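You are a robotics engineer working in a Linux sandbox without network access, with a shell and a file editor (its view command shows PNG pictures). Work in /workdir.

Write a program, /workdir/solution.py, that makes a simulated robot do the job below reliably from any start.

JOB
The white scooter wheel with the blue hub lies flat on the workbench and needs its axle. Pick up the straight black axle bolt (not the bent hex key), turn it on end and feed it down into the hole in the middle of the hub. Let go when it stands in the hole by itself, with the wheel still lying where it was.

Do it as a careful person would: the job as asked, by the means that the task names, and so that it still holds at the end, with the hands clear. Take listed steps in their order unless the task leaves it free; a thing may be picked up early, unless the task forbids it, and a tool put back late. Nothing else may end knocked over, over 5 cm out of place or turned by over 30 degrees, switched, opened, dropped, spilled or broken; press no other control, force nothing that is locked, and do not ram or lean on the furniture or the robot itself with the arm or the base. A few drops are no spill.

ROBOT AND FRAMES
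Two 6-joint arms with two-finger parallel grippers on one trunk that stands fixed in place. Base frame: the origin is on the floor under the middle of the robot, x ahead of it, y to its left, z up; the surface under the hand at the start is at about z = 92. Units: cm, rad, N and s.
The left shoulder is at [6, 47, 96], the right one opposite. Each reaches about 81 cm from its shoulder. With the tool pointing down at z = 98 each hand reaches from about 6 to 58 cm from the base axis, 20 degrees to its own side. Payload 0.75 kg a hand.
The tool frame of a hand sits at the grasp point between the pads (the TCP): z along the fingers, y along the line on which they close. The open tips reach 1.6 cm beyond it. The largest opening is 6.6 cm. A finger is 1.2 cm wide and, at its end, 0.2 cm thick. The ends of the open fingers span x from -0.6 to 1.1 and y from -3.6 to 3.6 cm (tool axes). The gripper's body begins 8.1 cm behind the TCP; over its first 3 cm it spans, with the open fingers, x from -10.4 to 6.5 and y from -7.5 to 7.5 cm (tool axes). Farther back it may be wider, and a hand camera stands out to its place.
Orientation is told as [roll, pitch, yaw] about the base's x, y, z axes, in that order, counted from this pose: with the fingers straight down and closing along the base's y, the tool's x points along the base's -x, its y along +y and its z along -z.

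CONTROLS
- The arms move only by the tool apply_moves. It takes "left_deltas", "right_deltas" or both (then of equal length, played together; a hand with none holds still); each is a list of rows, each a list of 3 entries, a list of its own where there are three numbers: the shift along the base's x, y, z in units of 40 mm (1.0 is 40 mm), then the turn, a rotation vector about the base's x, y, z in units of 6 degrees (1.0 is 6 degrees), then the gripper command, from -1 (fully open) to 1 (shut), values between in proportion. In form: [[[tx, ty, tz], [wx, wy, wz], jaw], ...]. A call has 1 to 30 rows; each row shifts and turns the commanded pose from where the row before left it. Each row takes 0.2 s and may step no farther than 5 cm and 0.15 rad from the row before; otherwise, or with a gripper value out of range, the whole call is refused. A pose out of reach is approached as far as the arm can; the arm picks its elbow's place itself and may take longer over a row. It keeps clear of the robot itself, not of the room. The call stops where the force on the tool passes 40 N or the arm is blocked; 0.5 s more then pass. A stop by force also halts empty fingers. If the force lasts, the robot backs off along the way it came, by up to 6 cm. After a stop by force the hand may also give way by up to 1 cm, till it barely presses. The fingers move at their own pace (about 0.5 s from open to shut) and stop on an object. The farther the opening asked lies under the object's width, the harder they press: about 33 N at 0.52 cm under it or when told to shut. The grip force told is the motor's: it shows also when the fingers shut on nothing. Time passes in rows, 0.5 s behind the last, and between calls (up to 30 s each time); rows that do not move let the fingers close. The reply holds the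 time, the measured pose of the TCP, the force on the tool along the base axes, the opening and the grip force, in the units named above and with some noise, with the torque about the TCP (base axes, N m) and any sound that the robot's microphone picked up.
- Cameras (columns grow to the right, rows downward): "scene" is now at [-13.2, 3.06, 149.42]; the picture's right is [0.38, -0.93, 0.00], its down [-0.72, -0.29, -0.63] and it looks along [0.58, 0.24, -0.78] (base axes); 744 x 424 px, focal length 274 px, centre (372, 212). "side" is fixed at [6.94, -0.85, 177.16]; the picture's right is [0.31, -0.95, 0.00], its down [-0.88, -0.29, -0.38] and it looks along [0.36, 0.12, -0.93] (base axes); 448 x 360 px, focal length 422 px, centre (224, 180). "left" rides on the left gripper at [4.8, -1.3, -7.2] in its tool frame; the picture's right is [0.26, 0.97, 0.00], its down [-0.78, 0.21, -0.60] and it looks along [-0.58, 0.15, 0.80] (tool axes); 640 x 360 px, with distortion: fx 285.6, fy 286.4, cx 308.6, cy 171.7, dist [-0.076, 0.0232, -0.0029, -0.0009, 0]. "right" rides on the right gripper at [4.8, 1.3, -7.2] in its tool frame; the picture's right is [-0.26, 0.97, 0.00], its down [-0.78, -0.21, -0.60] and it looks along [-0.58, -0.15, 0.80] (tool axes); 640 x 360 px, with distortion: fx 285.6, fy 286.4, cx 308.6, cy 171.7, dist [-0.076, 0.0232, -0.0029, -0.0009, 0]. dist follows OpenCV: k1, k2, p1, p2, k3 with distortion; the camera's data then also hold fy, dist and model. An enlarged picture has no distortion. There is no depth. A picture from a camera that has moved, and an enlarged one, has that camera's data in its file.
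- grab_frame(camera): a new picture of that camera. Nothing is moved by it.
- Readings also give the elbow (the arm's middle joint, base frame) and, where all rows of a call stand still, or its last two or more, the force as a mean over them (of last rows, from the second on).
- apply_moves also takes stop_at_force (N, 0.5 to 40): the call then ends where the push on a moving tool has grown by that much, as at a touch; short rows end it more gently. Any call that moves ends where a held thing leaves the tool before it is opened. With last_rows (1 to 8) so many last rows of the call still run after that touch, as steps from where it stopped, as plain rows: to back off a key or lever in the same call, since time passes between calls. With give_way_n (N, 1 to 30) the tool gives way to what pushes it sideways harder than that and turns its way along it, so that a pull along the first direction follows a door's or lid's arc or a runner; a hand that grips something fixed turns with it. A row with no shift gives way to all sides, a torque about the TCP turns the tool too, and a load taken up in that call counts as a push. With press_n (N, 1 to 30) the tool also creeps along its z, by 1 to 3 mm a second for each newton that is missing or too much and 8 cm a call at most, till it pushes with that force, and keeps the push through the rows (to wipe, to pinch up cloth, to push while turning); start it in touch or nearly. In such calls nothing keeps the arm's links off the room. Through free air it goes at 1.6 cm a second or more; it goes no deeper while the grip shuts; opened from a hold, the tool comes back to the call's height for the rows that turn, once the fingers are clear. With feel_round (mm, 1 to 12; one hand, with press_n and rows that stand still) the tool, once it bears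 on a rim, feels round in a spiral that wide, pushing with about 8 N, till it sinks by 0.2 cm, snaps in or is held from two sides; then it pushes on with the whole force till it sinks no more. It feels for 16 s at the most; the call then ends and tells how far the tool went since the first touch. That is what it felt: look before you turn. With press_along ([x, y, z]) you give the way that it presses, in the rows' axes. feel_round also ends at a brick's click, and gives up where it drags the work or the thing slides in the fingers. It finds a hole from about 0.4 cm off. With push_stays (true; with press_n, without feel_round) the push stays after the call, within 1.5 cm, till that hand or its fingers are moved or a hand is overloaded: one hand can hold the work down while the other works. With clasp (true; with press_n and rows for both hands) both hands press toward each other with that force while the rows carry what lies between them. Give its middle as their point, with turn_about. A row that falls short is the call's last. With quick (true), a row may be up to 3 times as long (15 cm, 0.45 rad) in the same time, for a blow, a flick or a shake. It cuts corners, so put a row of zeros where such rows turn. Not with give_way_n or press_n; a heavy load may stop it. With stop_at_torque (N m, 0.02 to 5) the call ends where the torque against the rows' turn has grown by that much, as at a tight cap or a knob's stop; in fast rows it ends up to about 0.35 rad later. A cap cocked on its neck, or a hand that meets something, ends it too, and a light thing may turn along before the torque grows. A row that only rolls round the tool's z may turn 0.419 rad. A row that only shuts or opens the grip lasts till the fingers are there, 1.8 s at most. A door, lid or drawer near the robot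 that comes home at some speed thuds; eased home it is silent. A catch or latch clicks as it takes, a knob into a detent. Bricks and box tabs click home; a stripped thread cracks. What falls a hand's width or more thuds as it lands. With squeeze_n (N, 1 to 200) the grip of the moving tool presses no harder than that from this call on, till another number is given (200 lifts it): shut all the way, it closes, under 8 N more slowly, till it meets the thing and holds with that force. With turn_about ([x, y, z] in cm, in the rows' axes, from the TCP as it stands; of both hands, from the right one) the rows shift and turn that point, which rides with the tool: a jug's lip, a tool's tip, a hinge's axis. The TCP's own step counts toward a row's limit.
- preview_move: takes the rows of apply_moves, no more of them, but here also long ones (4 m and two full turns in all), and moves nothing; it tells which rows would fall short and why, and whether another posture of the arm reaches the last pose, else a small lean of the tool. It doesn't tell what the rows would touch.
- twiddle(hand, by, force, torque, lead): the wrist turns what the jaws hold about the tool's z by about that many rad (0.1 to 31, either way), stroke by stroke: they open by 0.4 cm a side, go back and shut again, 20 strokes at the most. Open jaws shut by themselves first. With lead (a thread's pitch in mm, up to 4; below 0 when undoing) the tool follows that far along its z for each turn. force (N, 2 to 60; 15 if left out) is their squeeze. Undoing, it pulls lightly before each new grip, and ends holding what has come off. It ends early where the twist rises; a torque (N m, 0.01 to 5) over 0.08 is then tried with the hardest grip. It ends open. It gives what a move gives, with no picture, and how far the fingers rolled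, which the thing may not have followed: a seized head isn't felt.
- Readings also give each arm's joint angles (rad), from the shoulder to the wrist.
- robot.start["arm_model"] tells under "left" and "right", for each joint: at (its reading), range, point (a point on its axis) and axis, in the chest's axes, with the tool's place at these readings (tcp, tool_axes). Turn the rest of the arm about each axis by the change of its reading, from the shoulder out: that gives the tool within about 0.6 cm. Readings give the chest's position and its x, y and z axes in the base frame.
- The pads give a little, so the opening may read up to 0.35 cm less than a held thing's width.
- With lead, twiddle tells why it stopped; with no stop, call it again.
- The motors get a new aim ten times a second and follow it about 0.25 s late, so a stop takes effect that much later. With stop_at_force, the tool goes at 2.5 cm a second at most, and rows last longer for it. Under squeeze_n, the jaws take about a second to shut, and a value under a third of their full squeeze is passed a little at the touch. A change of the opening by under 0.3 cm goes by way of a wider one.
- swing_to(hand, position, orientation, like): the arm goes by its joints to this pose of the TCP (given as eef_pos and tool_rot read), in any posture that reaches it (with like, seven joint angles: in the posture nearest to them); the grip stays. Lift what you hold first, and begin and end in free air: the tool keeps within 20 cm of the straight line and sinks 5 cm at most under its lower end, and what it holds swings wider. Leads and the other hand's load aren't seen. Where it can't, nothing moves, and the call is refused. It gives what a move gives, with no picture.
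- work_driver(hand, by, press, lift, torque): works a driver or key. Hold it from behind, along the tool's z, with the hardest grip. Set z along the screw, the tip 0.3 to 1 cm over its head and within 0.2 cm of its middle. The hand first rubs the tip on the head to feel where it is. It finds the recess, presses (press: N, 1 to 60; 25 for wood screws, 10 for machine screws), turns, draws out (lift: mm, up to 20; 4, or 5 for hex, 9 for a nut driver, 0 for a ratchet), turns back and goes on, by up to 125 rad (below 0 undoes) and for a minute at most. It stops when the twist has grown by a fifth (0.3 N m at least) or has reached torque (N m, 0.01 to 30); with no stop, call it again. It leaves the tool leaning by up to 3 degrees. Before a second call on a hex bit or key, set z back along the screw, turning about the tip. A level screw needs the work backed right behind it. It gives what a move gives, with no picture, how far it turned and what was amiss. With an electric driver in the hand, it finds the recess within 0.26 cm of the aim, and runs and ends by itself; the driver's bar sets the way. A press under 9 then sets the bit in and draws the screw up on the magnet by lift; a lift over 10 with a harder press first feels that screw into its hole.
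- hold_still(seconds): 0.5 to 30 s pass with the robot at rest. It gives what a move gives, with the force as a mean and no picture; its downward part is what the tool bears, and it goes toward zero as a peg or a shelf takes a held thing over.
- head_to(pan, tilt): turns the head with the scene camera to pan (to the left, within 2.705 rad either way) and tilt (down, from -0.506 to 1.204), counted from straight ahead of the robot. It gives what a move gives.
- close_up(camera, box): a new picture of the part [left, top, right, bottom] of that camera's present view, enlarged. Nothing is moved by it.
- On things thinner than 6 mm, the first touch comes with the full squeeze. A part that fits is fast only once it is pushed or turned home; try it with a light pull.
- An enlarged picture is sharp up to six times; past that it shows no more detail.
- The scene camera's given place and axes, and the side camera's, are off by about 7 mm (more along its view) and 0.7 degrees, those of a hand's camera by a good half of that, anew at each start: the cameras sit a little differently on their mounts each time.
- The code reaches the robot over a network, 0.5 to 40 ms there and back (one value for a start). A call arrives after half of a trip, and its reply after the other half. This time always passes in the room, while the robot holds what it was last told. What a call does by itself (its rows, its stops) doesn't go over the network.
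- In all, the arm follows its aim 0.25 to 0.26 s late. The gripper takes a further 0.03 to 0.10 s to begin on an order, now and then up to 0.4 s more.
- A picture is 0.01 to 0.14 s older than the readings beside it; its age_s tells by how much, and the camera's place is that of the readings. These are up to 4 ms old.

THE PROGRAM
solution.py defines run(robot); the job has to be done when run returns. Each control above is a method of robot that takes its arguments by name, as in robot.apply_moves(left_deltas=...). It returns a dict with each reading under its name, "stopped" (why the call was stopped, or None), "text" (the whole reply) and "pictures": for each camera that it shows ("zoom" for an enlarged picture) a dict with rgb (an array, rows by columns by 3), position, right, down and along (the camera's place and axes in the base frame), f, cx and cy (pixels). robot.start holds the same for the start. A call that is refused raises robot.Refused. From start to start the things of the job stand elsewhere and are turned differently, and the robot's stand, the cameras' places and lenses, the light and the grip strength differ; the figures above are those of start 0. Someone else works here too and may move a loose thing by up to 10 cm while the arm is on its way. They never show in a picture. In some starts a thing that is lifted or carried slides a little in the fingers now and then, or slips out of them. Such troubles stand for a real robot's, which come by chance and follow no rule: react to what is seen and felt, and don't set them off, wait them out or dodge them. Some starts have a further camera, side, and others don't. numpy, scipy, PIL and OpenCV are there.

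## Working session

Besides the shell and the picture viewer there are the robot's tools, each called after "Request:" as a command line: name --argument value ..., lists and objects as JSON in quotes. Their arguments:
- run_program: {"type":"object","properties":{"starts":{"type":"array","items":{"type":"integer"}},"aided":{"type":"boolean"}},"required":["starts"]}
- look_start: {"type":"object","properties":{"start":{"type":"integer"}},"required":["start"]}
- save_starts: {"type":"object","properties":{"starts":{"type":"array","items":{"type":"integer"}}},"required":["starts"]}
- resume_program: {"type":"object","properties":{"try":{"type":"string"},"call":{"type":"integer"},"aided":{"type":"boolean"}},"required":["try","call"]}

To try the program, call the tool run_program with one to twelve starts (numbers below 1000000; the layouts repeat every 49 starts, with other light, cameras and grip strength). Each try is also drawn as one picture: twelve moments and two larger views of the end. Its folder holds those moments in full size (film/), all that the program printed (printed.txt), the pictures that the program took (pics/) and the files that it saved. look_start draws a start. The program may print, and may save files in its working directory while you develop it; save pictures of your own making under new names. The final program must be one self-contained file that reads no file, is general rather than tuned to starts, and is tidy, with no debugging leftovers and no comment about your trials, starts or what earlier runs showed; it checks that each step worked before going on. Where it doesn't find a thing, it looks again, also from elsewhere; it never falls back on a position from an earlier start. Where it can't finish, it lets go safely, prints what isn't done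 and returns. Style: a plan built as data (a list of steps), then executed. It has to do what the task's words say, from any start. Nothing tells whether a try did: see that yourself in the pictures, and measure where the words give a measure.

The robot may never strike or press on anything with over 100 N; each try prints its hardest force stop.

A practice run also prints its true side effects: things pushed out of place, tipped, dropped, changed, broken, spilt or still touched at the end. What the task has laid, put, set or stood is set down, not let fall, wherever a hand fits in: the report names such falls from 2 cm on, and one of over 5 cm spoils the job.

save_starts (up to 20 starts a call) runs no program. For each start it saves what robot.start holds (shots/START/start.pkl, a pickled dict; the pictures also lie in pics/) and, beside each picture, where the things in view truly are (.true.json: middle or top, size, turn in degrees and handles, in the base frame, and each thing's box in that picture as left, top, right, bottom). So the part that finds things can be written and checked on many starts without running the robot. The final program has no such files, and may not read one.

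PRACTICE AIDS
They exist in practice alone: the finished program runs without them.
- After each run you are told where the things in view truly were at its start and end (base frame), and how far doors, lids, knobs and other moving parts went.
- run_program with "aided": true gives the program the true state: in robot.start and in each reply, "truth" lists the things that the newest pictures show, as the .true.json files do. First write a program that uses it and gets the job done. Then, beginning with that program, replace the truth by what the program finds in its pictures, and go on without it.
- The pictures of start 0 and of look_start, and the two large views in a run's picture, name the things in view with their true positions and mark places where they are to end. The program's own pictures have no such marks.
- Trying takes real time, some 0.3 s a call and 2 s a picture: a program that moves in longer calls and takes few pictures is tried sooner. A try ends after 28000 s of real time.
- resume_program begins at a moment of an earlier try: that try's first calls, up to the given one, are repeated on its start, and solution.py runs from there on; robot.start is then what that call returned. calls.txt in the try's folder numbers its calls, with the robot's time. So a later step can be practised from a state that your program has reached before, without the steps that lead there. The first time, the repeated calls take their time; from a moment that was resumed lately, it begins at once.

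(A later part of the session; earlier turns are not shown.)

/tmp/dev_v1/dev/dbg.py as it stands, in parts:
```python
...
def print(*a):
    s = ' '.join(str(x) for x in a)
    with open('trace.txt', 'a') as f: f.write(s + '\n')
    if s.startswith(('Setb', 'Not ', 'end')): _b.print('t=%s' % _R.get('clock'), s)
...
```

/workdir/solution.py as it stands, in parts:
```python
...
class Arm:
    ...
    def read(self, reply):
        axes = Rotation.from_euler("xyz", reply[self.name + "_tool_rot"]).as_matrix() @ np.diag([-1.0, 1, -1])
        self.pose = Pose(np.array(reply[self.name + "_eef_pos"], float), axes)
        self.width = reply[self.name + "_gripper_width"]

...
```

Request:
run_program --starts '[220,221,222,223,224,225,226,227,228,229,230,231]'

```text
start 220: the program ran to its end; ended at 97 s after 76 calls; force stops 0; side effects: none; picture: runs/030_start220/film.png
truly, at the start (base frame, cm): black axle bolt middle [44.8, -3.5, 92.6], turned 6.0 degrees; white scooter wheel middle [55.0, 2.0, 93.2], turned -90.0 degrees; 5 mm hex key middle [62.0, -8.0, 92.2], turned -80.0 degrees; red wheel bearing middle [61.5, 25.3, 92.3], turned -90.0 degrees; sanding block middle [65.0, -23.0, 93.5], turned -5.0 degrees; red wheel bearing middle [61.5, 28.9, 92.3], turned -90.0 degrees
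truly, at the end (base frame, cm): black axle bolt middle [54.9, 1.9, 95.4], turned -118.0 degrees; white scooter wheel middle [55.0, 2.0, 93.2], turned -90.0 degrees; sponge middle [61.0, -37.0, 93.6]; red wheel bearing middle [61.5, 32.5, 92.3], turned -90.0 degrees; red wheel bearing middle [61.5, 28.9, 92.3], turned -90.0 degrees
truly, parts that move: parts scale tare button slides from 0 (shut) to 2 (open) mm: -0 at the start, -0 to -0 on the way, -0 at the end; roller drum turns from 0 (shut) to 360 (open) degrees: -0.2 at the start, -0.2 to -0.2 on the way, -0.2 at the end
Done: the bolt stands in the hub by itself.

start 221: the program ran to its end; ended at 220 s after 157 calls; force stops 0; side effects: none; picture: runs/030_start221/film.png
truly, at the start (base frame, cm): black axle bolt middle [40.6, -3.4, 92.6], turned -107.0 degrees; white scooter wheel middle [50.0, 22.0, 93.2], turned -90.0 degrees; 5 mm hex key middle [57.0, 12.0, 92.2], turned -80.0 degrees; sponge middle [56.0, -17.0, 93.6]; sanding block middle [60.0, -3.0, 93.5], turned -5.0 degrees; red wheel bearing middle [56.5, 45.3, 92.3], turned -90.0 degrees
truly, at the end (base frame, cm): black axle bolt middle [50.0, 22.0, 95.4], turned -128.0 degrees; white scooter wheel middle [50.0, 22.0, 93.2], turned -90.0 degrees; red wheel bearing middle [56.5, 45.3, 92.3], turned -90.0 degrees; red wheel bearing middle [56.5, 48.9, 92.3], turned -90.0 degrees; red wheel bearing middle [56.5, 52.5, 92.3], turned -90.0 degrees; heat gun switch middle [62.6, -40.2, 97.2], slid to -0.0 (shut 0.0, open 1.4); parts scale tare button middle [55.4, 60.5, 93.9], slid to -0.0 (shut 0.0, open 0.2); sponge middle [56.0, -17.0, 93.6]
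truly, parts that move: heat gun switch slides from 0 (shut) to 14 (open) mm: -0 at the start, -0 to -0 on the way, -0 at the end; roller drum turns from 0 (shut) to 360 (open) degrees: -0.2 at the start, -0.2 to -0.2 on the way, -0.2 at the end; parts scale tare button slides from 0 (shut) to 2 (open) mm: -0 at the start, -0 to -0 on the way, -0 at the end
Setback: the bolt is not between the fingers.
Setback: the bolt is not between the fingers.
Done: the bolt stands in the hub by itself.

start 222: the program ran to its end; ended at 176 s after 129 calls; force stops 0; side effects: none; picture: runs/030_start222/film.png
truly, at the start (base frame, cm): black axle bolt middle [46.4, -8.7, 92.6], turned -149.0 degrees; white scooter wheel middle [55.0, 2.0, 93.2], turned -90.0 degrees; 5 mm hex key middle [62.0, -8.0, 92.2], turned -80.0 degrees; sanding block middle [65.0, -23.0, 93.5], turned -5.0 degrees; sponge middle [61.0, -37.0, 93.6]; red wheel bearing middle [61.5, 25.3, 92.3], turned -90.0 degrees
truly, at the end (base frame, cm): black axle bolt middle [54.9, 2.3, 95.4], turned 148.0 degrees; white scooter wheel middle [55.0, 2.0, 93.2], turned -90.0 degrees; parts scale tare button middle [60.4, 40.5, 93.9], slid to -0.0 (shut 0.0, open 0.2); sponge middle [61.0, -37.0, 93.6]; red wheel bearing middle [61.5, 32.5, 92.3], turned -90.0 degrees; red wheel bearing middle [61.5, 28.9, 92.3], turned -90.0 degrees; ultrasonic bath power button middle [58.7, 60.5, 94.6], slid to -0.0 (shut 0.0, open 0.2)
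truly, parts that move: parts scale tare button slides from 0 (shut) to 2 (open) mm: -0 at the start, -0 to -0 on the way, -0 at the end; roller drum turns from 0 (shut) to 360 (open) degrees: -0.2 at the start, -0.2 to -0.2 on the way, -0.2 at the end; ultrasonic bath power button slides from 0 (shut) to 2 (open) mm: -0 at the start, -0 to -0 on the way, -0 at the end
Setback: the bolt is not between the fingers.
Done: the bolt stands in the hub by itself.

start 223: the program ran to its end; ended at 213 s after 146 calls; force stops 0; side effects: none; picture: runs/030_start223/film.png
truly, at the start (base frame, cm): black axle bolt middle [43.5, -8.6, 92.6], turned 15.0 degrees; white scooter wheel middle [55.0, 12.0, 93.2], turned -90.0 degrees; 5 mm hex key middle [62.0, 2.0, 92.2], turned -80.0 degrees; sanding block middle [65.0, -13.0, 93.5], turned -5.0 degrees; sponge middle [61.0, -27.0, 93.6]
truly, at the end (base frame, cm): black axle bolt middle [54.8, 12.0, 95.4], turned 108.0 degrees; white scooter wheel middle [55.0, 12.0, 93.2], turned -90.0 degrees; parts scale tare button middle [60.4, 50.5, 93.9], slid to -0.0 (shut 0.0, open 0.2); red wheel bearing middle [61.5, 38.9, 92.3], turned -90.0 degrees; red wheel bearing middle [61.5, 42.5, 92.3], turned -90.0 degrees; red wheel bearing middle [61.5, 35.3, 92.3], turned -90.0 degrees; sponge middle [61.0, -27.0, 93.6]
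truly, parts that move: parts scale tare button slides from 0 (shut) to 2 (open) mm: -0 at the start, -0 to -0 on the way, -0 at the end; roller drum turns from 0 (shut) to 360 (open) degrees: -0.2 at the start, -0.2 to -0.2 on the way, -0.2 at the end
Setback: the bolt is not between the fingers.
Setback: the bolt is not between the fingers.
Done: the bolt stands in the hub by itself.

start 224: the program ran to its end; ended at 136 s after 108 calls; force stops 0; side effects: none; picture: runs/030_start224/film.png
truly, at the start (base frame, cm): black axle bolt middle [47.2, -21.7, 92.6], turned 159.0 degrees; white scooter wheel middle [50.0, -3.0, 93.2], turned -90.0 degrees; ultrasonic bath power button middle [53.7, 55.5, 94.6], slid to -0.0 (shut 0.0, open 0.2); ultrasonic bath timer knob middle [53.1, 61.6, 95.2], turned to 0.0 degrees (shut 0.0, open 270.0); parts scale tare button middle [55.4, 35.5, 93.9], slid to -0.0 (shut 0.0, open 0.2); 5 mm hex key middle [57.0, -13.0, 92.2], turned -80.0 degrees; bath lid middle [62.7, 65.0, 111.6], turned -90.0 degrees; sanding block middle [60.0, -28.0, 93.5], turned -5.0 degrees; sponge middle [56.0, -42.0, 93.6]; ultrasonic bath middle [62.7, 65.0, 101.0], turned -90.0 degrees; red wheel bearing middle [56.5, 27.5, 92.3], turned -90.0 degrees; parts scale middle [64.0, 41.0, 92.9], turned -90.0 degrees; red wheel bearing middle [56.5, 23.9, 92.3], turned -90.0 degrees; red wheel bearing middle [56.5, 20.3, 92.3], turned -90.0 degrees
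truly, at the end (base frame, cm): black axle bolt middle [50.0, -3.1, 95.4], turned -69.0 degrees; white scooter wheel middle [50.0, -3.0, 93.2], turned -90.0 degrees; parts scale tare button middle [55.4, 35.5, 93.9], slid to -0.0 (shut 0.0, open 0.2); sponge middle [56.0, -42.0, 93.6]; red wheel bearing middle [56.5, 27.5, 92.3], turned -90.0 degrees; red wheel bearing middle [56.5, 23.9, 92.3], turned -90.0 degrees; sanding block middle [60.0, -28.0, 93.5], turned -5.0 degrees; red wheel bearing middle [56.5, 20.3, 92.3], turned -90.0 degrees; bath lid middle [62.7, 65.0, 111.6], turned -90.0 degrees; parts scale middle [64.0, 41.0, 92.9], turned -90.0 degrees
truly, parts that move: ultrasonic bath power button slides from 0 (shut) to 2 (open) mm: -0 at the start, -0 to -0 on the way, -0 at the end; ultrasonic bath timer knob turns from 0 (shut) to 270 (open) degrees: 0 at the start, 0 to 0 on the way, 0 at the end; parts scale tare button slides from 0 (shut) to 2 (open) mm: -0 at the start, -0 to -0 on the way, -0 at the end; roller drum turns from 0 (shut) to 360 (open) degrees: -0.2 at the start, -0.2 to -0.2 on the way, -0.2 at the end
Done: the bolt stands in the hub by itself.

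start 225: the program ran to its end; ended at 158 s after 105 calls; force stops 0; side effects: none; picture: runs/030_start225/film.png
truly, at the start (base frame, cm): black axle bolt middle [39.1, 6.5, 92.6], turned 115.0 degrees; white scooter wheel middle [50.0, 22.0, 93.2], turned -90.0 degrees; 5 mm hex key middle [57.0, 12.0, 92.2], turned -80.0 degrees; heat gun switch middle [62.6, -40.2, 97.2], slid to -0.0 (shut 0.0, open 1.4); red wheel bearing middle [56.5, 45.3, 92.3], turned -90.0 degrees; heat gun cord middle [64.6, -57.2, 93.0]; heat gun middle [63.8, -33.5, 95.1], turned -90.0 degrees; red wheel bearing middle [56.5, 48.9, 92.3], turned -90.0 degrees; sanding block middle [60.0, -3.0, 93.5], turned -5.0 degrees
truly, at the end (base frame, cm): black axle bolt middle [49.9, 22.0, 95.4], turned 145.0 degrees; white scooter wheel middle [50.0, 22.0, 93.2], turned -90.0 degrees; red wheel bearing middle [56.5, 45.3, 92.3], turned -90.0 degrees; red wheel bearing middle [56.5, 48.9, 92.3], turned -90.0 degrees; red wheel bearing middle [56.5, 52.5, 92.3], turned -90.0 degrees; heat gun switch middle [62.6, -40.2, 97.2], slid to -0.0 (shut 0.0, open 1.4); parts scale tare button middle [55.4, 60.5, 93.9], slid to -0.0 (shut 0.0, open 0.2); sponge middle [56.0, -17.0, 93.6]
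truly, parts that move: heat gun switch slides from 0 (shut) to 14 (open) mm: -0 at the start, -0 to -0 on the way, -0 at the end; roller drum turns from 0 (shut) to 360 (open) degrees: -0.2 at the start, -0.2 to -0.2 on the way, -0.2 at the end; parts scale tare button slides from 0 (shut) to 2 (open) mm: -0 at the start, -0 to -0 on the way, -0 at the end
Setback: the bolt is not where it was.
Done: the bolt stands in the hub by itself.

start 226: the program ran to its end; ended at 133 s after 95 calls; force stops 0; side effects: none; picture: runs/030_start226/film.png
truly, at the start (base frame, cm): black axle bolt middle [34.9, 1.3, 92.6], turned 45.0 degrees; white scooter wheel middle [50.0, 17.0, 93.2], turned -90.0 degrees; 5 mm hex key middle [57.0, 7.0, 92.2], turned -80.0 degrees; sanding block middle [60.0, -8.0, 93.5], turned -5.0 degrees; sponge middle [56.0, -22.0, 93.6]; red wheel bearing middle [56.5, 40.3, 92.3], turned -90.0 degrees; red wheel bearing middle [56.5, 43.9, 92.3], turned -90.0 degrees
truly, at the end (base frame, cm): black axle bolt middle [49.9, 17.1, 95.4], turned 84.0 degrees; white scooter wheel middle [50.0, 17.0, 93.2], turned -90.0 degrees; red wheel bearing middle [56.5, 40.3, 92.3], turned -90.0 degrees; red wheel bearing middle [56.5, 43.9, 92.3], turned -90.0 degrees; red wheel bearing middle [56.5, 47.5, 92.3], turned -90.0 degrees; parts scale tare button middle [55.4, 55.5, 93.9], slid to -0.0 (shut 0.0, open 0.2); heat gun switch middle [62.6, -45.2, 97.2], slid to -0.0 (shut 0.0, open 1.4); sponge middle [56.0, -22.0, 93.6]
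truly, parts that move: parts scale tare button slides from 0 (shut) to 2 (open) mm: -0 at the start, -0 to -0 on the way, -0 at the end; heat gun switch slides from 0 (shut) to 14 (open) mm: -0 at the start, -0 to -0 on the way, -0 at the end; roller drum turns from 0 (shut) to 360 (open) degrees: -0.2 at the start, -0.2 to -0.2 on the way, -0.2 at the end
Done: the bolt stands in the hub by itself.

start 227: the program ran to its end; ended at 135 s after 103 calls; force stops 0; side effects: none; picture: runs/030_start227/film.png
truly, at the start (base frame, cm): black axle bolt middle [39.0, -1.6, 92.6], turned -168.0 degrees; white scooter wheel middle [50.0, 22.0, 93.2], turned -90.0 degrees; sponge middle [56.0, -17.0, 93.6]; 5 mm hex key middle [57.0, 12.0, 92.2], turned -80.0 degrees; sanding block middle [60.0, -3.0, 93.5], turned -5.0 degrees; red wheel bearing middle [56.5, 45.3, 92.3], turned -90.0 degrees; red wheel bearing middle [56.5, 48.9, 92.3], turned -90.0 degrees
truly, at the end (base frame, cm): black axle bolt middle [50.0, 22.1, 95.4], turned 141.0 degrees; white scooter wheel middle [50.0, 22.0, 93.2], turned -90.0 degrees; red wheel bearing middle [56.5, 45.3, 92.3], turned -90.0 degrees; red wheel bearing middle [56.5, 48.9, 92.3], turned -90.0 degrees; red wheel bearing middle [56.5, 52.5, 92.3], turned -90.0 degrees; heat gun switch middle [62.6, -40.2, 97.2], slid to -0.0 (shut 0.0, open 1.4); parts scale tare button middle [55.4, 60.5, 93.9], slid to -0.0 (shut 0.0, open 0.2); sponge middle [56.0, -17.0, 93.6]
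truly, parts that move: parts scale tare button slides from 0 (shut) to 2 (open) mm: -0 at the start, -0 to -0 on the way, -0 at the end; heat gun switch slides from 0 (shut) to 14 (open) mm: -0 at the start, -0 to -0 on the way, -0 at the end; roller drum turns from 0 (shut) to 360 (open) degrees: -0.2 at the start, -0.2 to -0.2 on the way, -0.2 at the end
Done: the bolt stands in the hub by itself.

start 228: the program ran to its end; ended at 134 s after 97 calls; force stops 0; side effects: none; picture: runs/030_start228/film.png
truly, at the start (base frame, cm): black axle bolt middle [46.7, -12.6, 92.6], turned 56.0 degrees; white scooter wheel middle [50.0, 12.0, 93.2], turned -90.0 degrees; 5 mm hex key middle [57.0, 2.0, 92.2], turned -80.0 degrees; heat gun switch middle [62.6, -50.2, 97.2], slid to -0.0 (shut 0.0, open 1.4); red wheel bearing middle [56.5, 35.3, 92.3], turned -90.0 degrees; heat gun cord middle [64.6, -67.2, 93.0]
truly, at the end (base frame, cm): black axle bolt middle [50.0, 12.0, 95.4], turned 92.0 degrees; white scooter wheel middle [50.0, 12.0, 93.2], turned -90.0 degrees; parts scale tare button middle [55.4, 50.5, 93.9], slid to -0.0 (shut 0.0, open 0.2); red wheel bearing middle [56.5, 38.9, 92.3], turned -90.0 degrees; red wheel bearing middle [56.5, 42.5, 92.3], turned -90.0 degrees; red wheel bearing middle [56.5, 35.3, 92.3], turned -90.0 degrees; sponge middle [56.0, -27.0, 93.6]; heat gun switch middle [62.6, -50.2, 97.2], slid to -0.0 (shut 0.0, open 1.4)
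truly, parts that move: heat gun switch slides from 0 (shut) to 14 (open) mm: -0 at the start, -0 to -0 on the way, -0 at the end; parts scale tare button slides from 0 (shut) to 2 (open) mm: -0 at the start, -0 to -0 on the way, -0 at the end; roller drum turns from 0 (shut) to 360 (open) degrees: -0.2 at the start, -0.2 to -0.2 on the way, -0.2 at the end
Done: the bolt stands in the hub by itself.

start 229: the program ran to its end; ended at 86 s after 64 calls; force stops 0; side effects: none; picture: runs/030_start229/film.png
truly, at the start (base frame, cm): black axle bolt middle [47.3, -5.7, 92.6], turned 96.0 degrees; white scooter wheel middle [60.0, -3.0, 93.2], turned -90.0 degrees; 5 mm hex key middle [67.0, -13.0, 92.2], turned -80.0 degrees; sanding block middle [70.0, -28.0, 93.5], turned -5.0 degrees
truly, at the end (base frame, cm): black axle bolt middle [59.9, -3.1, 95.4], turned -119.0 degrees; white scooter wheel middle [60.0, -3.0, 93.2], turned -90.0 degrees
truly, parts that move: parts scale tare button slides from 0 (shut) to 2 (open) mm: -0 at the start, -0 to -0 on the way, -0 at the end; roller drum turns from 0 (shut) to 360 (open) degrees: -0.2 at the start, -0.2 to -0.2 on the way, -0.2 at the end
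Done: the bolt stands in the hub by itself.

start 230: the program ran to its end; ended at 135 s after 92 calls; force stops 0; side effects: none; picture: runs/030_start230/film.png
truly, at the start (base frame, cm): black axle bolt middle [33.3, -4.0, 92.6], turned -45.0 degrees; white scooter wheel middle [50.0, -3.0, 93.2], turned -90.0 degrees; 5 mm hex key middle [57.0, -13.0, 92.2], turned -80.0 degrees; red wheel bearing middle [56.5, 20.3, 92.3], turned -90.0 degrees; red wheel bearing middle [56.5, 23.9, 92.3], turned -90.0 degrees; sanding block middle [60.0, -28.0, 93.5], turned -5.0 degrees; red wheel bearing middle [56.5, 27.5, 92.3], turned -90.0 degrees; sponge middle [56.0, -42.0, 93.6]; parts scale tare button middle [55.4, 35.5, 93.9], slid to -0.0 (shut 0.0, open 0.2)
truly, at the end (base frame, cm): black axle bolt middle [50.0, -2.9, 95.4], turned -130.0 degrees; white scooter wheel middle [50.0, -3.0, 93.2], turned -90.0 degrees; parts scale tare button middle [55.4, 35.5, 93.9], slid to -0.0 (shut 0.0, open 0.2); sponge middle [56.0, -42.0, 93.6]; ultrasonic bath timer knob middle [53.1, 61.6, 95.2], turned to 0.0 degrees (shut 0.0, open 270.0); red wheel bearing middle [56.5, 27.5, 92.3], turned -90.0 degrees; red wheel bearing middle [56.5, 23.9, 92.3], turned -90.0 degrees; sanding block middle [60.0, -28.0, 93.5], turned -5.0 degrees; red wheel bearing middle [56.5, 20.3, 92.3], turned -90.0 degrees; parts scale middle [64.0, 41.0, 92.9], turned -90.0 degrees; bath lid middle [62.7, 65.0, 111.6], turned -90.0 degrees
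truly, parts that move: parts scale tare button slides from 0 (shut) to 2 (open) mm: -0 at the start, -0 to -0 on the way, -0 at the end; ultrasonic bath power button slides from 0 (shut) to 2 (open) mm: -0 at the start, -0 to -0 on the way, -0 at the end; ultrasonic bath timer knob turns from 0 (shut) to 270 (open) degrees: 0 at the start, 0 to 0 on the way, 0 at the end; roller drum turns from 0 (shut) to 360 (open) degrees: -0.2 at the start, -0.2 to -0.2 on the way, -0.2 at the end
Setback: the bolt is not between the fingers.
Done: the bolt stands in the hub by itself.

start 231: the program ran to its end; ended at 119 s after 88 calls; force stops 0; side effects: none; picture: runs/030_start231/film.png
truly, at the start (base frame, cm): black axle bolt middle [40.2, -17.0, 92.6], turned -84.0 degrees; white scooter wheel middle [55.0, -8.0, 93.2], turned -90.0 degrees; 5 mm hex key middle [62.0, -18.0, 92.2], turned -80.0 degrees; red wheel bearing middle [61.5, 15.3, 92.3], turned -90.0 degrees; red wheel bearing middle [61.5, 18.9, 92.3], turned -90.0 degrees; red wheel bearing middle [61.5, 22.5, 92.3], turned -90.0 degrees; sanding block middle [65.0, -33.0, 93.5], turned -5.0 degrees; parts scale tare button middle [60.4, 30.5, 93.9], slid to -0.0 (shut 0.0, open 0.2)
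truly, at the end (base frame, cm): black axle bolt middle [54.9, -7.9, 95.4], turned 113.0 degrees; white scooter wheel middle [55.0, -8.0, 93.2], turned -90.0 degrees; ultrasonic bath timer knob middle [58.1, 56.6, 95.2], turned to 0.0 degrees (shut 0.0, open 270.0); sponge middle [61.0, -47.0, 93.6]
truly, parts that move: parts scale tare button slides from 0 (shut) to 2 (open) mm: -0 at the start, -0 to -0 on the way, -0 at the end; ultrasonic bath power button slides from 0 (shut) to 2 (open) mm: -0 at the start, -0 to -0 on the way, -0 at the end; ultrasonic bath timer knob turns from 0 (shut) to 270 (open) degrees: 0 at the start, 0 to 0 on the way, 0 at the end; roller drum turns from 0 (shut) to 360 (open) degrees: -0.2 at the start, -0.2 to -0.2 on the way, -0.2 at the end
Setback: the bolt is not between the fingers.
Done: the bolt stands in the hub by itself.
```

```bash
cd /workdir && md5sum solution.py /tmp/final_v2.py && wc -l solution.py && grep -n -E "open\(|pickle|truth|imwrite|\.save\(" solution.py; python -c "import ast;ast.parse(open('solution.py').read());print('ok')"
```

```text
9b663e398c47cea1d305121a07b9250c  solution.py
9b663e398c47cea1d305121a07b9250c  /tmp/final_v2.py
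1067 solution.py
ok
```

Request:
run_program --starts '[232,233,234,235,236,237,238,239,240,241,242,243]'

```text
start 232: the program ran to its end; ended at 89 s after 57 calls; force stops 0; side effects: none; picture: runs/031_start232/film.png
truly, at the start (base frame, cm): black axle bolt middle [39.5, -0.5, 92.6], turned 39.0 degrees; white scooter wheel middle [50.0, 12.0, 93.2], turned -90.0 degrees; 5 mm hex key middle [57.0, 2.0, 92.2], turned -80.0 degrees; sanding block middle [60.0, -13.0, 93.5], turned -5.0 degrees; sponge middle [56.0, -27.0, 93.6]; red wheel bearing middle [56.5, 35.3, 92.3], turned -90.0 degrees
truly, at the end (base frame, cm): black axle bolt middle [49.8, 11.8, 95.4], turned -84.0 degrees; white scooter wheel middle [50.0, 12.0, 93.2], turned -90.0 degrees; parts scale tare button middle [55.4, 50.5, 93.9], slid to -0.0 (shut 0.0, open 0.2); red wheel bearing middle [56.5, 38.9, 92.3], turned -90.0 degrees; red wheel bearing middle [56.5, 42.5, 92.3], turned -90.0 degrees; red wheel bearing middle [56.5, 35.3, 92.3], turned -90.0 degrees; sponge middle [56.0, -27.0, 93.6]; heat gun switch middle [62.6, -50.2, 97.2], slid to -0.0 (shut 0.0, open 1.4)
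truly, parts that move: parts scale tare button slides from 0 (shut) to 2 (open) mm: -0 at the start, -0 to -0 on the way, -0 at the end; heat gun switch slides from 0 (shut) to 14 (open) mm: -0 at the start, -0 to -0 on the way, -0 at the end; roller drum turns from 0 (shut) to 360 (open) degrees: -0.2 at the start, -0.2 to -0.2 on the way, -0.2 at the end
Done: the bolt stands in the hub by itself.

start 233: the program ran to its end; ended at 116 s after 83 calls; force stops 0; side effects: none; picture: runs/031_start233/film.png
truly, at the start (base frame, cm): black axle bolt middle [44.4, -23.6, 92.6], turned -105.0 degrees; white scooter wheel middle [50.0, -3.0, 93.2], turned -90.0 degrees; ultrasonic bath power button middle [53.7, 55.5, 94.6], slid to -0.0 (shut 0.0, open 0.2); ultrasonic bath timer knob middle [53.1, 61.6, 95.2], turned to 0.0 degrees (shut 0.0, open 270.0); parts scale tare button middle [55.4, 35.5, 93.9], slid to -0.0 (shut 0.0, open 0.2); bath lid middle [62.7, 65.0, 111.6], turned -90.0 degrees; parts scale middle [64.0, 41.0, 92.9], turned -90.0 degrees; ultrasonic bath middle [62.7, 65.0, 101.0], turned -90.0 degrees; red wheel bearing middle [56.5, 27.5, 92.3], turned -90.0 degrees; 5 mm hex key middle [57.0, -13.0, 92.2], turned -80.0 degrees; red wheel bearing middle [56.5, 23.9, 92.3], turned -90.0 degrees; sanding block middle [60.0, -28.0, 93.5], turned -5.0 degrees; red wheel bearing middle [56.5, 20.3, 92.3], turned -90.0 degrees; sponge middle [56.0, -42.0, 93.6]
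truly, at the end (base frame, cm): black axle bolt middle [49.9, -3.2, 95.4], turned -127.0 degrees; white scooter wheel middle [50.0, -3.0, 93.2], turned -90.0 degrees; parts scale tare button middle [55.4, 35.5, 93.9], slid to -0.0 (shut 0.0, open 0.2); sponge middle [56.0, -42.0, 93.6]; red wheel bearing middle [56.5, 27.5, 92.3], turned -90.0 degrees; red wheel bearing middle [56.5, 23.9, 92.3], turned -90.0 degrees; sanding block middle [60.0, -28.0, 93.5], turned -5.0 degrees; red wheel bearing middle [56.5, 20.3, 92.3], turned -90.0 degrees
truly, parts that move: ultrasonic bath power button slides from 0 (shut) to 2 (open) mm: -0 at the start, -0 to -0 on the way, -0 at the end; ultrasonic bath timer knob turns from 0 (shut) to 270 (open) degrees: 0 at the start, 0 to 0 on the way, 0 at the end; parts scale tare button slides from 0 (shut) to 2 (open) mm: -0 at the start, -0 to -0 on the way, -0 at the end; roller drum turns from 0 (shut) to 360 (open) degrees: -0.2 at the start, -0.2 to -0.2 on the way, -0.2 at the end
Setback: the bolt is not between the fingers.
Done: the bolt stands in the hub by itself.

start 234: the program ran to its end; ended at 145 s after 98 calls; force stops 0; side effects: none; picture: runs/031_start234/film.png
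truly, at the start (base frame, cm): black axle bolt middle [43.9, -7.6, 92.6], turned 159.0 degrees; white scooter wheel middle [50.0, 7.0, 93.2], turned -90.0 degrees; 5 mm hex key middle [57.0, -3.0, 92.2], turned -80.0 degrees; sanding block middle [60.0, -18.0, 93.5], turned -5.0 degrees; red wheel bearing middle [56.5, 30.3, 92.3], turned -90.0 degrees; sponge middle [56.0, -32.0, 93.6]; red wheel bearing middle [56.5, 33.9, 92.3], turned -90.0 degrees; red wheel bearing middle [56.5, 37.5, 92.3], turned -90.0 degrees
truly, at the end (base frame, cm): black axle bolt middle [50.0, 7.2, 95.4], turned 69.0 degrees; white scooter wheel middle [50.0, 7.0, 93.2], turned -90.0 degrees; parts scale tare button middle [55.4, 45.5, 93.9], slid to -0.0 (shut 0.0, open 0.2); sponge middle [56.0, -32.0, 93.6]; red wheel bearing middle [56.5, 37.5, 92.3], turned -90.0 degrees; red wheel bearing middle [56.5, 33.9, 92.3], turned -90.0 degrees; red wheel bearing middle [56.5, 30.3, 92.3], turned -90.0 degrees; ultrasonic bath power button middle [53.7, 65.5, 94.6], slid to -0.0 (shut 0.0, open 0.2); heat gun switch middle [62.6, -55.2, 97.2], slid to -0.0 (shut 0.0, open 1.4)
truly, parts that move: heat gun switch slides from 0 (shut) to 14 (open) mm: -0 at the start, -0 to -0 on the way, -0 at the end; parts scale tare button slides from 0 (shut) to 2 (open) mm: -0 at the start, -0 to -0 on the way, -0 at the end; roller drum turns from 0 (shut) to 360 (open) degrees: -0.2 at the start, -0.2 to -0.2 on the way, -0.2 at the end; ultrasonic bath power button slides from 0 (shut) to 2 (open) mm: -0 at the start, -0 to -0 on the way, -0 at the end
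Done: the bolt stands in the hub by itself.

start 235: the program ran to its end; ended at 141 s after 104 calls; force stops 0; side effects: none; picture: runs/031_start235/film.png
truly, at the start (base frame, cm): black axle bolt middle [37.0, -9.7, 92.6], turned -99.0 degrees; white scooter wheel middle [50.0, -3.0, 93.2], turned -90.0 degrees; 5 mm hex key middle [57.0, -13.0, 92.2], turned -80.0 degrees; red wheel bearing middle [56.5, 20.3, 92.3], turned -90.0 degrees; sanding block middle [60.0, -28.0, 93.5], turned -5.0 degrees; red wheel bearing middle [56.5, 23.9, 92.3], turned -90.0 degrees; sponge middle [56.0, -42.0, 93.6]; red wheel bearing middle [56.5, 27.5, 92.3], turned -90.0 degrees; parts scale tare button middle [55.4, 35.5, 93.9], slid to -0.0 (shut 0.0, open 0.2)
truly, at the end (base frame, cm): black axle bolt middle [50.0, -3.0, 95.4], turned -69.0 degrees; white scooter wheel middle [50.0, -3.0, 93.2], turned -90.0 degrees; parts scale tare button middle [55.4, 35.5, 93.9], slid to -0.0 (shut 0.0, open 0.2); sponge middle [56.0, -42.0, 93.6]; red wheel bearing middle [56.5, 27.5, 92.3], turned -90.0 degrees; red wheel bearing middle [56.5, 23.9, 92.3], turned -90.0 degrees; sanding block middle [60.0, -28.0, 93.5], turned -5.0 degrees; red wheel bearing middle [56.5, 20.3, 92.3], turned -90.0 degrees; bath lid middle [62.7, 65.0, 111.6], turned -90.0 degrees; parts scale middle [64.0, 41.0, 92.9], turned -90.0 degrees
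truly, parts that move: parts scale tare button slides from 0 (shut) to 2 (open) mm: -0 at the start, -0 to -0 on the way, -0 at the end; ultrasonic bath power button slides from 0 (shut) to 2 (open) mm: -0 at the start, -0 to -0 on the way, -0 at the end; roller drum turns from 0 (shut) to 360 (open) degrees: -0.2 at the start, -0.2 to -0.2 on the way, -0.2 at the end
Done: the bolt stands in the hub by itself.

start 236: the program ran to its end; ended at 170 s after 128 calls; force stops 0; side effects: none; picture: runs/031_start236/film.png
truly, at the start (base frame, cm): black axle bolt middle [37.1, -5.5, 92.6], turned -118.0 degrees; white scooter wheel middle [55.0, 12.0, 93.2], turned -90.0 degrees; 5 mm hex key middle [62.0, 2.0, 92.2], turned -80.0 degrees; red wheel bearing middle [61.5, 35.3, 92.3], turned -90.0 degrees; sanding block middle [65.0, -13.0, 93.5], turned -5.0 degrees; sponge middle [61.0, -27.0, 93.6]; red wheel bearing middle [61.5, 38.9, 92.3], turned -90.0 degrees; red wheel bearing middle [61.5, 42.5, 92.3], turned -90.0 degrees
truly, at the end (base frame, cm): black axle bolt middle [55.1, 12.0, 95.4], turned 41.0 degrees; white scooter wheel middle [55.0, 12.0, 93.2], turned -90.0 degrees; parts scale tare button middle [60.4, 50.5, 93.9], slid to -0.0 (shut 0.0, open 0.2); red wheel bearing middle [61.5, 38.9, 92.3], turned -90.0 degrees; red wheel bearing middle [61.5, 42.5, 92.3], turned -90.0 degrees; red wheel bearing middle [61.5, 35.3, 92.3], turned -90.0 degrees; sponge middle [61.0, -27.0, 93.6]
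truly, parts that move: parts scale tare button slides from 0 (shut) to 2 (open) mm: -0 at the start, -0 to -0 on the way, -0 at the end; roller drum turns from 0 (shut) to 360 (open) degrees: -0.2 at the start, -0.2 to -0.2 on the way, -0.2 at the end
Setback: the bolt is not between the fingers.
Done: the bolt stands in the hub by itself.

start 237: the program ran to its end; ended at 81 s after 59 calls; force stops 0; side effects: none; picture: runs/031_start237/film.png
truly, at the start (base frame, cm): black axle bolt middle [33.3, 20.1, 92.6], turned -110.0 degrees; white scooter wheel middle [50.0, 22.0, 93.2], turned -90.0 degrees; red wheel bearing middle [56.5, 45.3, 92.3], turned -90.0 degrees; red wheel bearing middle [56.5, 48.9, 92.3], turned -90.0 degrees; red wheel bearing middle [56.5, 52.5, 92.3], turned -90.0 degrees; parts scale tare button middle [55.4, 60.5, 93.9], slid to -0.0 (shut 0.0, open 0.2); heat gun switch middle [62.6, -40.2, 97.2], slid to -0.0 (shut 0.0, open 1.4); heat gun cord middle [64.6, -57.2, 93.0]; heat gun middle [63.8, -33.5, 95.1], turned -90.0 degrees; parts scale middle [64.0, 66.0, 92.9], turned -90.0 degrees; 5 mm hex key middle [57.0, 12.0, 92.2], turned -80.0 degrees
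truly, at the end (base frame, cm): black axle bolt middle [50.0, 22.1, 95.4], turned 114.0 degrees; white scooter wheel middle [50.0, 22.0, 93.2], turned -90.0 degrees; red wheel bearing middle [56.5, 45.3, 92.3], turned -90.0 degrees; red wheel bearing middle [56.5, 48.9, 92.3], turned -90.0 degrees; red wheel bearing middle [56.5, 52.5, 92.3], turned -90.0 degrees; heat gun switch middle [62.6, -40.2, 97.2], slid to -0.0 (shut 0.0, open 1.4); parts scale tare button middle [55.4, 60.5, 93.9], slid to -0.0 (shut 0.0, open 0.2)
truly, parts that move: parts scale tare button slides from 0 (shut) to 2 (open) mm: -0 at the start, -0 to -0 on the way, -0 at the end; heat gun switch slides from 0 (shut) to 14 (open) mm: -0 at the start, -0 to -0 on the way, -0 at the end; roller drum turns from 0 (shut) to 360 (open) degrees: -0.2 at the start, -0.2 to -0.2 on the way, -0.2 at the end
Done: the bolt stands in the hub by itself.

start 238: the program ran to its end; ended at 179 s after 125 calls; force stops 0; side effects: none; picture: runs/031_start238/film.png
truly, at the start (base frame, cm): black axle bolt middle [43.4, -7.5, 92.6], turned 6.0 degrees; white scooter wheel middle [50.0, 17.0, 93.2], turned -90.0 degrees; sponge middle [56.0, -22.0, 93.6]; 5 mm hex key middle [57.0, 7.0, 92.2], turned -80.0 degrees; sanding block middle [60.0, -8.0, 93.5], turned -5.0 degrees
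truly, at the end (base frame, cm): black axle bolt middle [49.8, 17.2, 95.4], turned 143.0 degrees; white scooter wheel middle [50.0, 17.0, 93.2], turned -90.0 degrees; red wheel bearing middle [56.5, 40.3, 92.3], turned -90.0 degrees; red wheel bearing middle [56.5, 43.9, 92.3], turned -90.0 degrees; red wheel bearing middle [56.5, 47.5, 92.3], turned -90.0 degrees; parts scale tare button middle [55.4, 55.5, 93.9], slid to -0.0 (shut 0.0, open 0.2); heat gun switch middle [62.6, -45.2, 97.2], slid to -0.0 (shut 0.0, open 1.4); sponge middle [56.0, -22.0, 93.6]
truly, parts that move: heat gun switch slides from 0 (shut) to 14 (open) mm: -0 at the start, -0 to -0 on the way, -0 at the end; roller drum turns from 0 (shut) to 360 (open) degrees: -0.2 at the start, -0.2 to -0.2 on the way, -0.2 at the end; parts scale tare button slides from 0 (shut) to 2 (open) mm: -0 at the start, -0 to -0 on the way, -0 at the end
Setback: the bolt is not between the fingers.
Done: the bolt stands in the hub by itself.

start 239: the program ran to its end; ended at 138 s after 102 calls; force stops 0; side effects: none; picture: runs/031_start239/film.png
truly, at the start (base frame, cm): black axle bolt middle [45.4, -3.5, 92.6], turned -88.0 degrees; white scooter wheel middle [50.0, 7.0, 93.2], turned -90.0 degrees; 5 mm hex key middle [57.0, -3.0, 92.2], turned -80.0 degrees; sanding block middle [60.0, -18.0, 93.5], turned -5.0 degrees; red wheel bearing middle [56.5, 30.3, 92.3], turned -90.0 degrees; sponge middle [56.0, -32.0, 93.6]; red wheel bearing middle [56.5, 33.9, 92.3], turned -90.0 degrees; red wheel bearing middle [56.5, 37.5, 92.3], turned -90.0 degrees
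truly, at the end (base frame, cm): black axle bolt middle [50.0, 7.2, 95.4], turned 43.0 degrees; white scooter wheel middle [50.0, 7.0, 93.2], turned -90.0 degrees; parts scale tare button middle [55.4, 45.5, 93.9], slid to -0.0 (shut 0.0, open 0.2); sponge middle [56.0, -32.0, 93.6]; red wheel bearing middle [56.5, 37.5, 92.3], turned -90.0 degrees; red wheel bearing middle [56.5, 33.9, 92.3], turned -90.0 degrees; red wheel bearing middle [56.5, 30.3, 92.3], turned -90.0 degrees; ultrasonic bath power button middle [53.7, 65.5, 94.6], slid to -0.0 (shut 0.0, open 0.2); heat gun switch middle [62.6, -55.2, 97.2], slid to -0.0 (shut 0.0, open 1.4)
truly, parts that move: ultrasonic bath power button slides from 0 (shut) to 2 (open) mm: -0 at the start, -0 to -0 on the way, -0 at the end; parts scale tare button slides from 0 (shut) to 2 (open) mm: -0 at the start, -0 to -0 on the way, -0 at the end; roller drum turns from 0 (shut) to 360 (open) degrees: -0.2 at the start, -0.2 to -0.2 on the way, -0.2 at the end; heat gun switch slides from 0 (shut) to 14 (open) mm: -0 at the start, -0 to -0 on the way, -0 at the end
Done: the bolt stands in the hub by itself.

start 240: the program ran to its end; ended at 82 s after 62 calls; force stops 0; side effects: none; picture: runs/031_start240/film.png
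truly, at the start (base frame, cm): black axle bolt middle [40.9, 10.9, 92.6], turned 29.0 degrees; white scooter wheel middle [50.0, 22.0, 93.2], turned -90.0 degrees; heat gun switch middle [62.6, -40.2, 97.2], slid to -0.0 (shut 0.0, open 1.4); red wheel bearing middle [56.5, 45.3, 92.3], turned -90.0 degrees; 5 mm hex key middle [57.0, 12.0, 92.2], turned -80.0 degrees; red wheel bearing middle [56.5, 48.9, 92.3], turned -90.0 degrees; heat gun cord middle [64.6, -57.2, 93.0]; heat gun middle [63.8, -33.5, 95.1], turned -90.0 degrees; red wheel bearing middle [56.5, 52.5, 92.3], turned -90.0 degrees
truly, at the end (base frame, cm): black axle bolt middle [50.7, 21.1, 95.1], turned 117.0 degrees; white scooter wheel middle [50.0, 22.0, 93.2], turned -90.0 degrees; red wheel bearing middle [56.5, 45.3, 92.3], turned -90.0 degrees; red wheel bearing middle [56.5, 48.9, 92.3], turned -90.0 degrees; red wheel bearing middle [56.5, 52.5, 92.3], turned -90.0 degrees; heat gun switch middle [62.6, -40.2, 97.2], slid to -0.0 (shut 0.0, open 1.4); parts scale tare button middle [55.4, 60.5, 93.9], slid to -0.0 (shut 0.0, open 0.2); sponge middle [56.0, -17.0, 93.6]
truly, parts that move: heat gun switch slides from 0 (shut) to 14 (open) mm: -0 at the start, -0 to -0 on the way, -0 at the end; parts scale tare button slides from 0 (shut) to 2 (open) mm: -0 at the start, -0 to -0 on the way, -0 at the end; roller drum turns from 0 (shut) to 360 (open) degrees: -0.2 at the start, -0.2 to -0.2 on the way, -0.2 at the end
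Done: the bolt stands in the hub by itself.

start 241: the program ran to its end; ended at 124 s after 93 calls; force stops 0; side effects: none; picture: runs/031_start241/film.png
truly, at the start (base frame, cm): black axle bolt middle [55.5, 8.8, 92.6], turned 163.0 degrees; white scooter wheel middle [55.0, 17.0, 93.2], turned -90.0 degrees; 5 mm hex key middle [62.0, 7.0, 92.2], turned -80.0 degrees; heat gun switch middle [67.6, -45.2, 97.2], slid to -0.0 (shut 0.0, open 1.4); red wheel bearing middle [61.5, 40.3, 92.3], turned -90.0 degrees
truly, at the end (base frame, cm): black axle bolt middle [54.8, 17.1, 95.4], turned -160.0 degrees; white scooter wheel middle [55.0, 17.0, 93.2], turned -90.0 degrees; red wheel bearing middle [61.5, 40.3, 92.3], turned -90.0 degrees; red wheel bearing middle [61.5, 43.9, 92.3], turned -90.0 degrees; red wheel bearing middle [61.5, 47.5, 92.3], turned -90.0 degrees; parts scale tare button middle [60.4, 55.5, 93.9], slid to -0.0 (shut 0.0, open 0.2)
truly, parts that move: heat gun switch slides from 0 (shut) to 14 (open) mm: -0 at the start, -0 to -0 on the way, -0 at the end; roller drum turns from 0 (shut) to 360 (open) degrees: -0.2 at the start, -0.2 to -0.2 on the way, -0.2 at the end; parts scale tare button slides from 0 (shut) to 2 (open) mm: -0 at the start, -0 to -0 on the way, -0 at the end
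Done: the bolt stands in the hub by itself.

start 242: the program ran to its end; ended at 118 s after 74 calls; force stops 0; side effects: none; picture: runs/031_start242/film.png
truly, at the start (base frame, cm): black axle bolt middle [42.4, -7.1, 92.6], turned 38.0 degrees; white scooter wheel middle [55.0, 2.0, 93.2], turned -90.0 degrees; 5 mm hex key middle [62.0, -8.0, 92.2], turned -80.0 degrees; red wheel bearing middle [61.5, 25.3, 92.3], turned -90.0 degrees; sanding block middle [65.0, -23.0, 93.5], turned -5.0 degrees; red wheel bearing middle [61.5, 28.9, 92.3], turned -90.0 degrees
truly, at the end (base frame, cm): black axle bolt middle [54.9, 1.9, 95.4], turned -84.0 degrees; white scooter wheel middle [55.0, 2.0, 93.2], turned -90.0 degrees; sponge middle [61.0, -37.0, 93.6]; red wheel bearing middle [61.5, 28.9, 92.3], turned -90.0 degrees
truly, parts that move: parts scale tare button slides from 0 (shut) to 2 (open) mm: -0 at the start, -0 to -0 on the way, -0 at the end; ultrasonic bath power button slides from 0 (shut) to 2 (open) mm: -0 at the start, -0 to -0 on the way, -0 at the end; roller drum turns from 0 (shut) to 360 (open) degrees: -0.2 at the start, -0.2 to -0.2 on the way, -0.2 at the end
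Setback: the bolt is not where it was.
Done: the bolt stands in the hub by itself.

start 243: the program ran to its end; ended at 133 s after 92 calls; force stops 0; side effects: none; picture: runs/031_start243/film.png
truly, at the start (base frame, cm): black axle bolt middle [39.0, -10.8, 92.6], turned -129.0 degrees; white scooter wheel middle [50.0, 7.0, 93.2], turned -90.0 degrees; 5 mm hex key middle [57.0, -3.0, 92.2], turned -80.0 degrees; sanding block middle [60.0, -18.0, 93.5], turned -5.0 degrees; sponge middle [56.0, -32.0, 93.6]; red wheel bearing middle [56.5, 30.3, 92.3], turned -90.0 degrees; red wheel bearing middle [56.5, 33.9, 92.3], turned -90.0 degrees
truly, at the end (base frame, cm): black axle bolt middle [50.0, 7.2, 95.4], turned 71.0 degrees; white scooter wheel middle [50.0, 7.0, 93.2], turned -90.0 degrees; parts scale tare button middle [55.4, 45.5, 93.9], slid to -0.0 (shut 0.0, open 0.2); sponge middle [56.0, -32.0, 93.6]; red wheel bearing middle [56.5, 37.5, 92.3], turned -90.0 degrees; red wheel bearing middle [56.5, 33.9, 92.3], turned -90.0 degrees; red wheel bearing middle [56.5, 30.3, 92.3], turned -90.0 degrees; ultrasonic bath power button middle [53.7, 65.5, 94.6], slid to -0.0 (shut 0.0, open 0.2); heat gun switch middle [62.6, -55.2, 97.2], slid to -0.0 (shut 0.0, open 1.4)
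truly, parts that move: ultrasonic bath power button slides from 0 (shut) to 2 (open) mm: -0 at the start, -0 to -0 on the way, -0 at the end; heat gun switch slides from 0 (shut) to 14 (open) mm: -0 at the start, -0 to -0 on the way, -0 at the end; parts scale tare button slides from 0 (shut) to 2 (open) mm: -0 at the start, -0 to -0 on the way, -0 at the end; roller drum turns from 0 (shut) to 360 (open) degrees: -0.2 at the start, -0.2 to -0.2 on the way, -0.2 at the end
Done: the bolt stands in the hub by itself.
```

```bash
cd /workdir && ls runs/031_start240 runs/031_start240/pics runs/031_start240/film; cat runs/031_start240/printed.txt; cut -c1-220 runs/031_start240/calls.txt
```

```text
runs/031_start240:
calls.txt
film
film.png
pics
printed.txt
solution.py

runs/031_start240/film:
00_0s.png
01_5s.png
02_22s.png
03_28s.png
04_33s.png
05_39s.png
06_53s.png
07_59s.png
08_64s.png
09_70s.png
10_82s.png
11_82s.png

runs/031_start240/pics:
000_left.json
000_left.png
000_right.json
000_right.png
000_scene.json
000_scene.png
000_side.json
000_side.png
004_scene.json
004_scene.png
005_zoom.json
005_zoom.png
006_zoom.json
006_zoom.png
011_left.json
011_left.png
013_left.json
013_left.png
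035_right.json
035_right.png
036_zoom.json
036_zoom.png
037_zoom.json
037_zoom.png
039_zoom.json
039_zoom.png
040_zoom.json
040_zoom.png
044_zoom.json
044_zoom.png
045_zoom.json
045_zoom.png
062_zoom.json
062_zoom.png
063_zoom.json
063_zoom.png
071_zoom.json
071_zoom.png
072_zoom.json
072_zoom.png
Done: the bolt stands in the hub by itself.
1 1.7 s apply_moves
2 3.0 s apply_moves
3 4.5 s head_to
4 4.5 s grab_frame
5 4.6 s close_up
6 14.6 s close_up
7 22.4 s apply_moves
8 23.1 s apply_moves
9 23.1 s grab_frame
10 25.2 s apply_moves
11 25.2 s grab_frame
12 27.6 s apply_moves
13 28.6 s apply_moves
14 29.3 s apply_moves
15 30.0 s apply_moves
16 30.8 s apply_moves
17 31.5 s apply_moves
18 32.2 s apply_moves
19 32.9 s apply_moves
20 33.7 s apply_moves
21 34.4 s apply_moves
22 35.1 s apply_moves
23 35.8 s apply_moves
24 37.2 s apply_moves
25 38.5 s apply_moves
26 42.6 s apply_moves
27 46.8 s apply_moves
28 47.6 s apply_moves
29 47.6 s grab_frame
30 47.8 s close_up
31 47.8 s close_up
32 50.5 s apply_moves
33 50.5 s close_up
34 50.6 s close_up
35 53.3 s apply_moves
36 54.0 s apply_moves
37 54.0 s close_up
38 54.1 s close_up
39 56.7 s apply_moves
40 57.5 s apply_moves
41 58.3 s apply_moves
42 59.0 s apply_moves
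43 59.7 s apply_moves
44 60.5 s apply_moves
45 61.2 s apply_moves
46 61.9 s apply_moves
47 62.6 s apply_moves
48 63.5 s apply_moves
49 64.2 s apply_moves
50 64.9 s apply_moves
51 65.6 s apply_moves
52 66.4 s apply_moves
53 66.4 s close_up
54 66.5 s close_up
55 69.8 s apply_moves
56 71.1 s apply_moves
57 72.2 s apply_moves
58 73.3 s apply_moves
59 76.2 s apply_moves
60 76.2 s close_up
61 76.3 s close_up
62 82.1 s apply_moves
```

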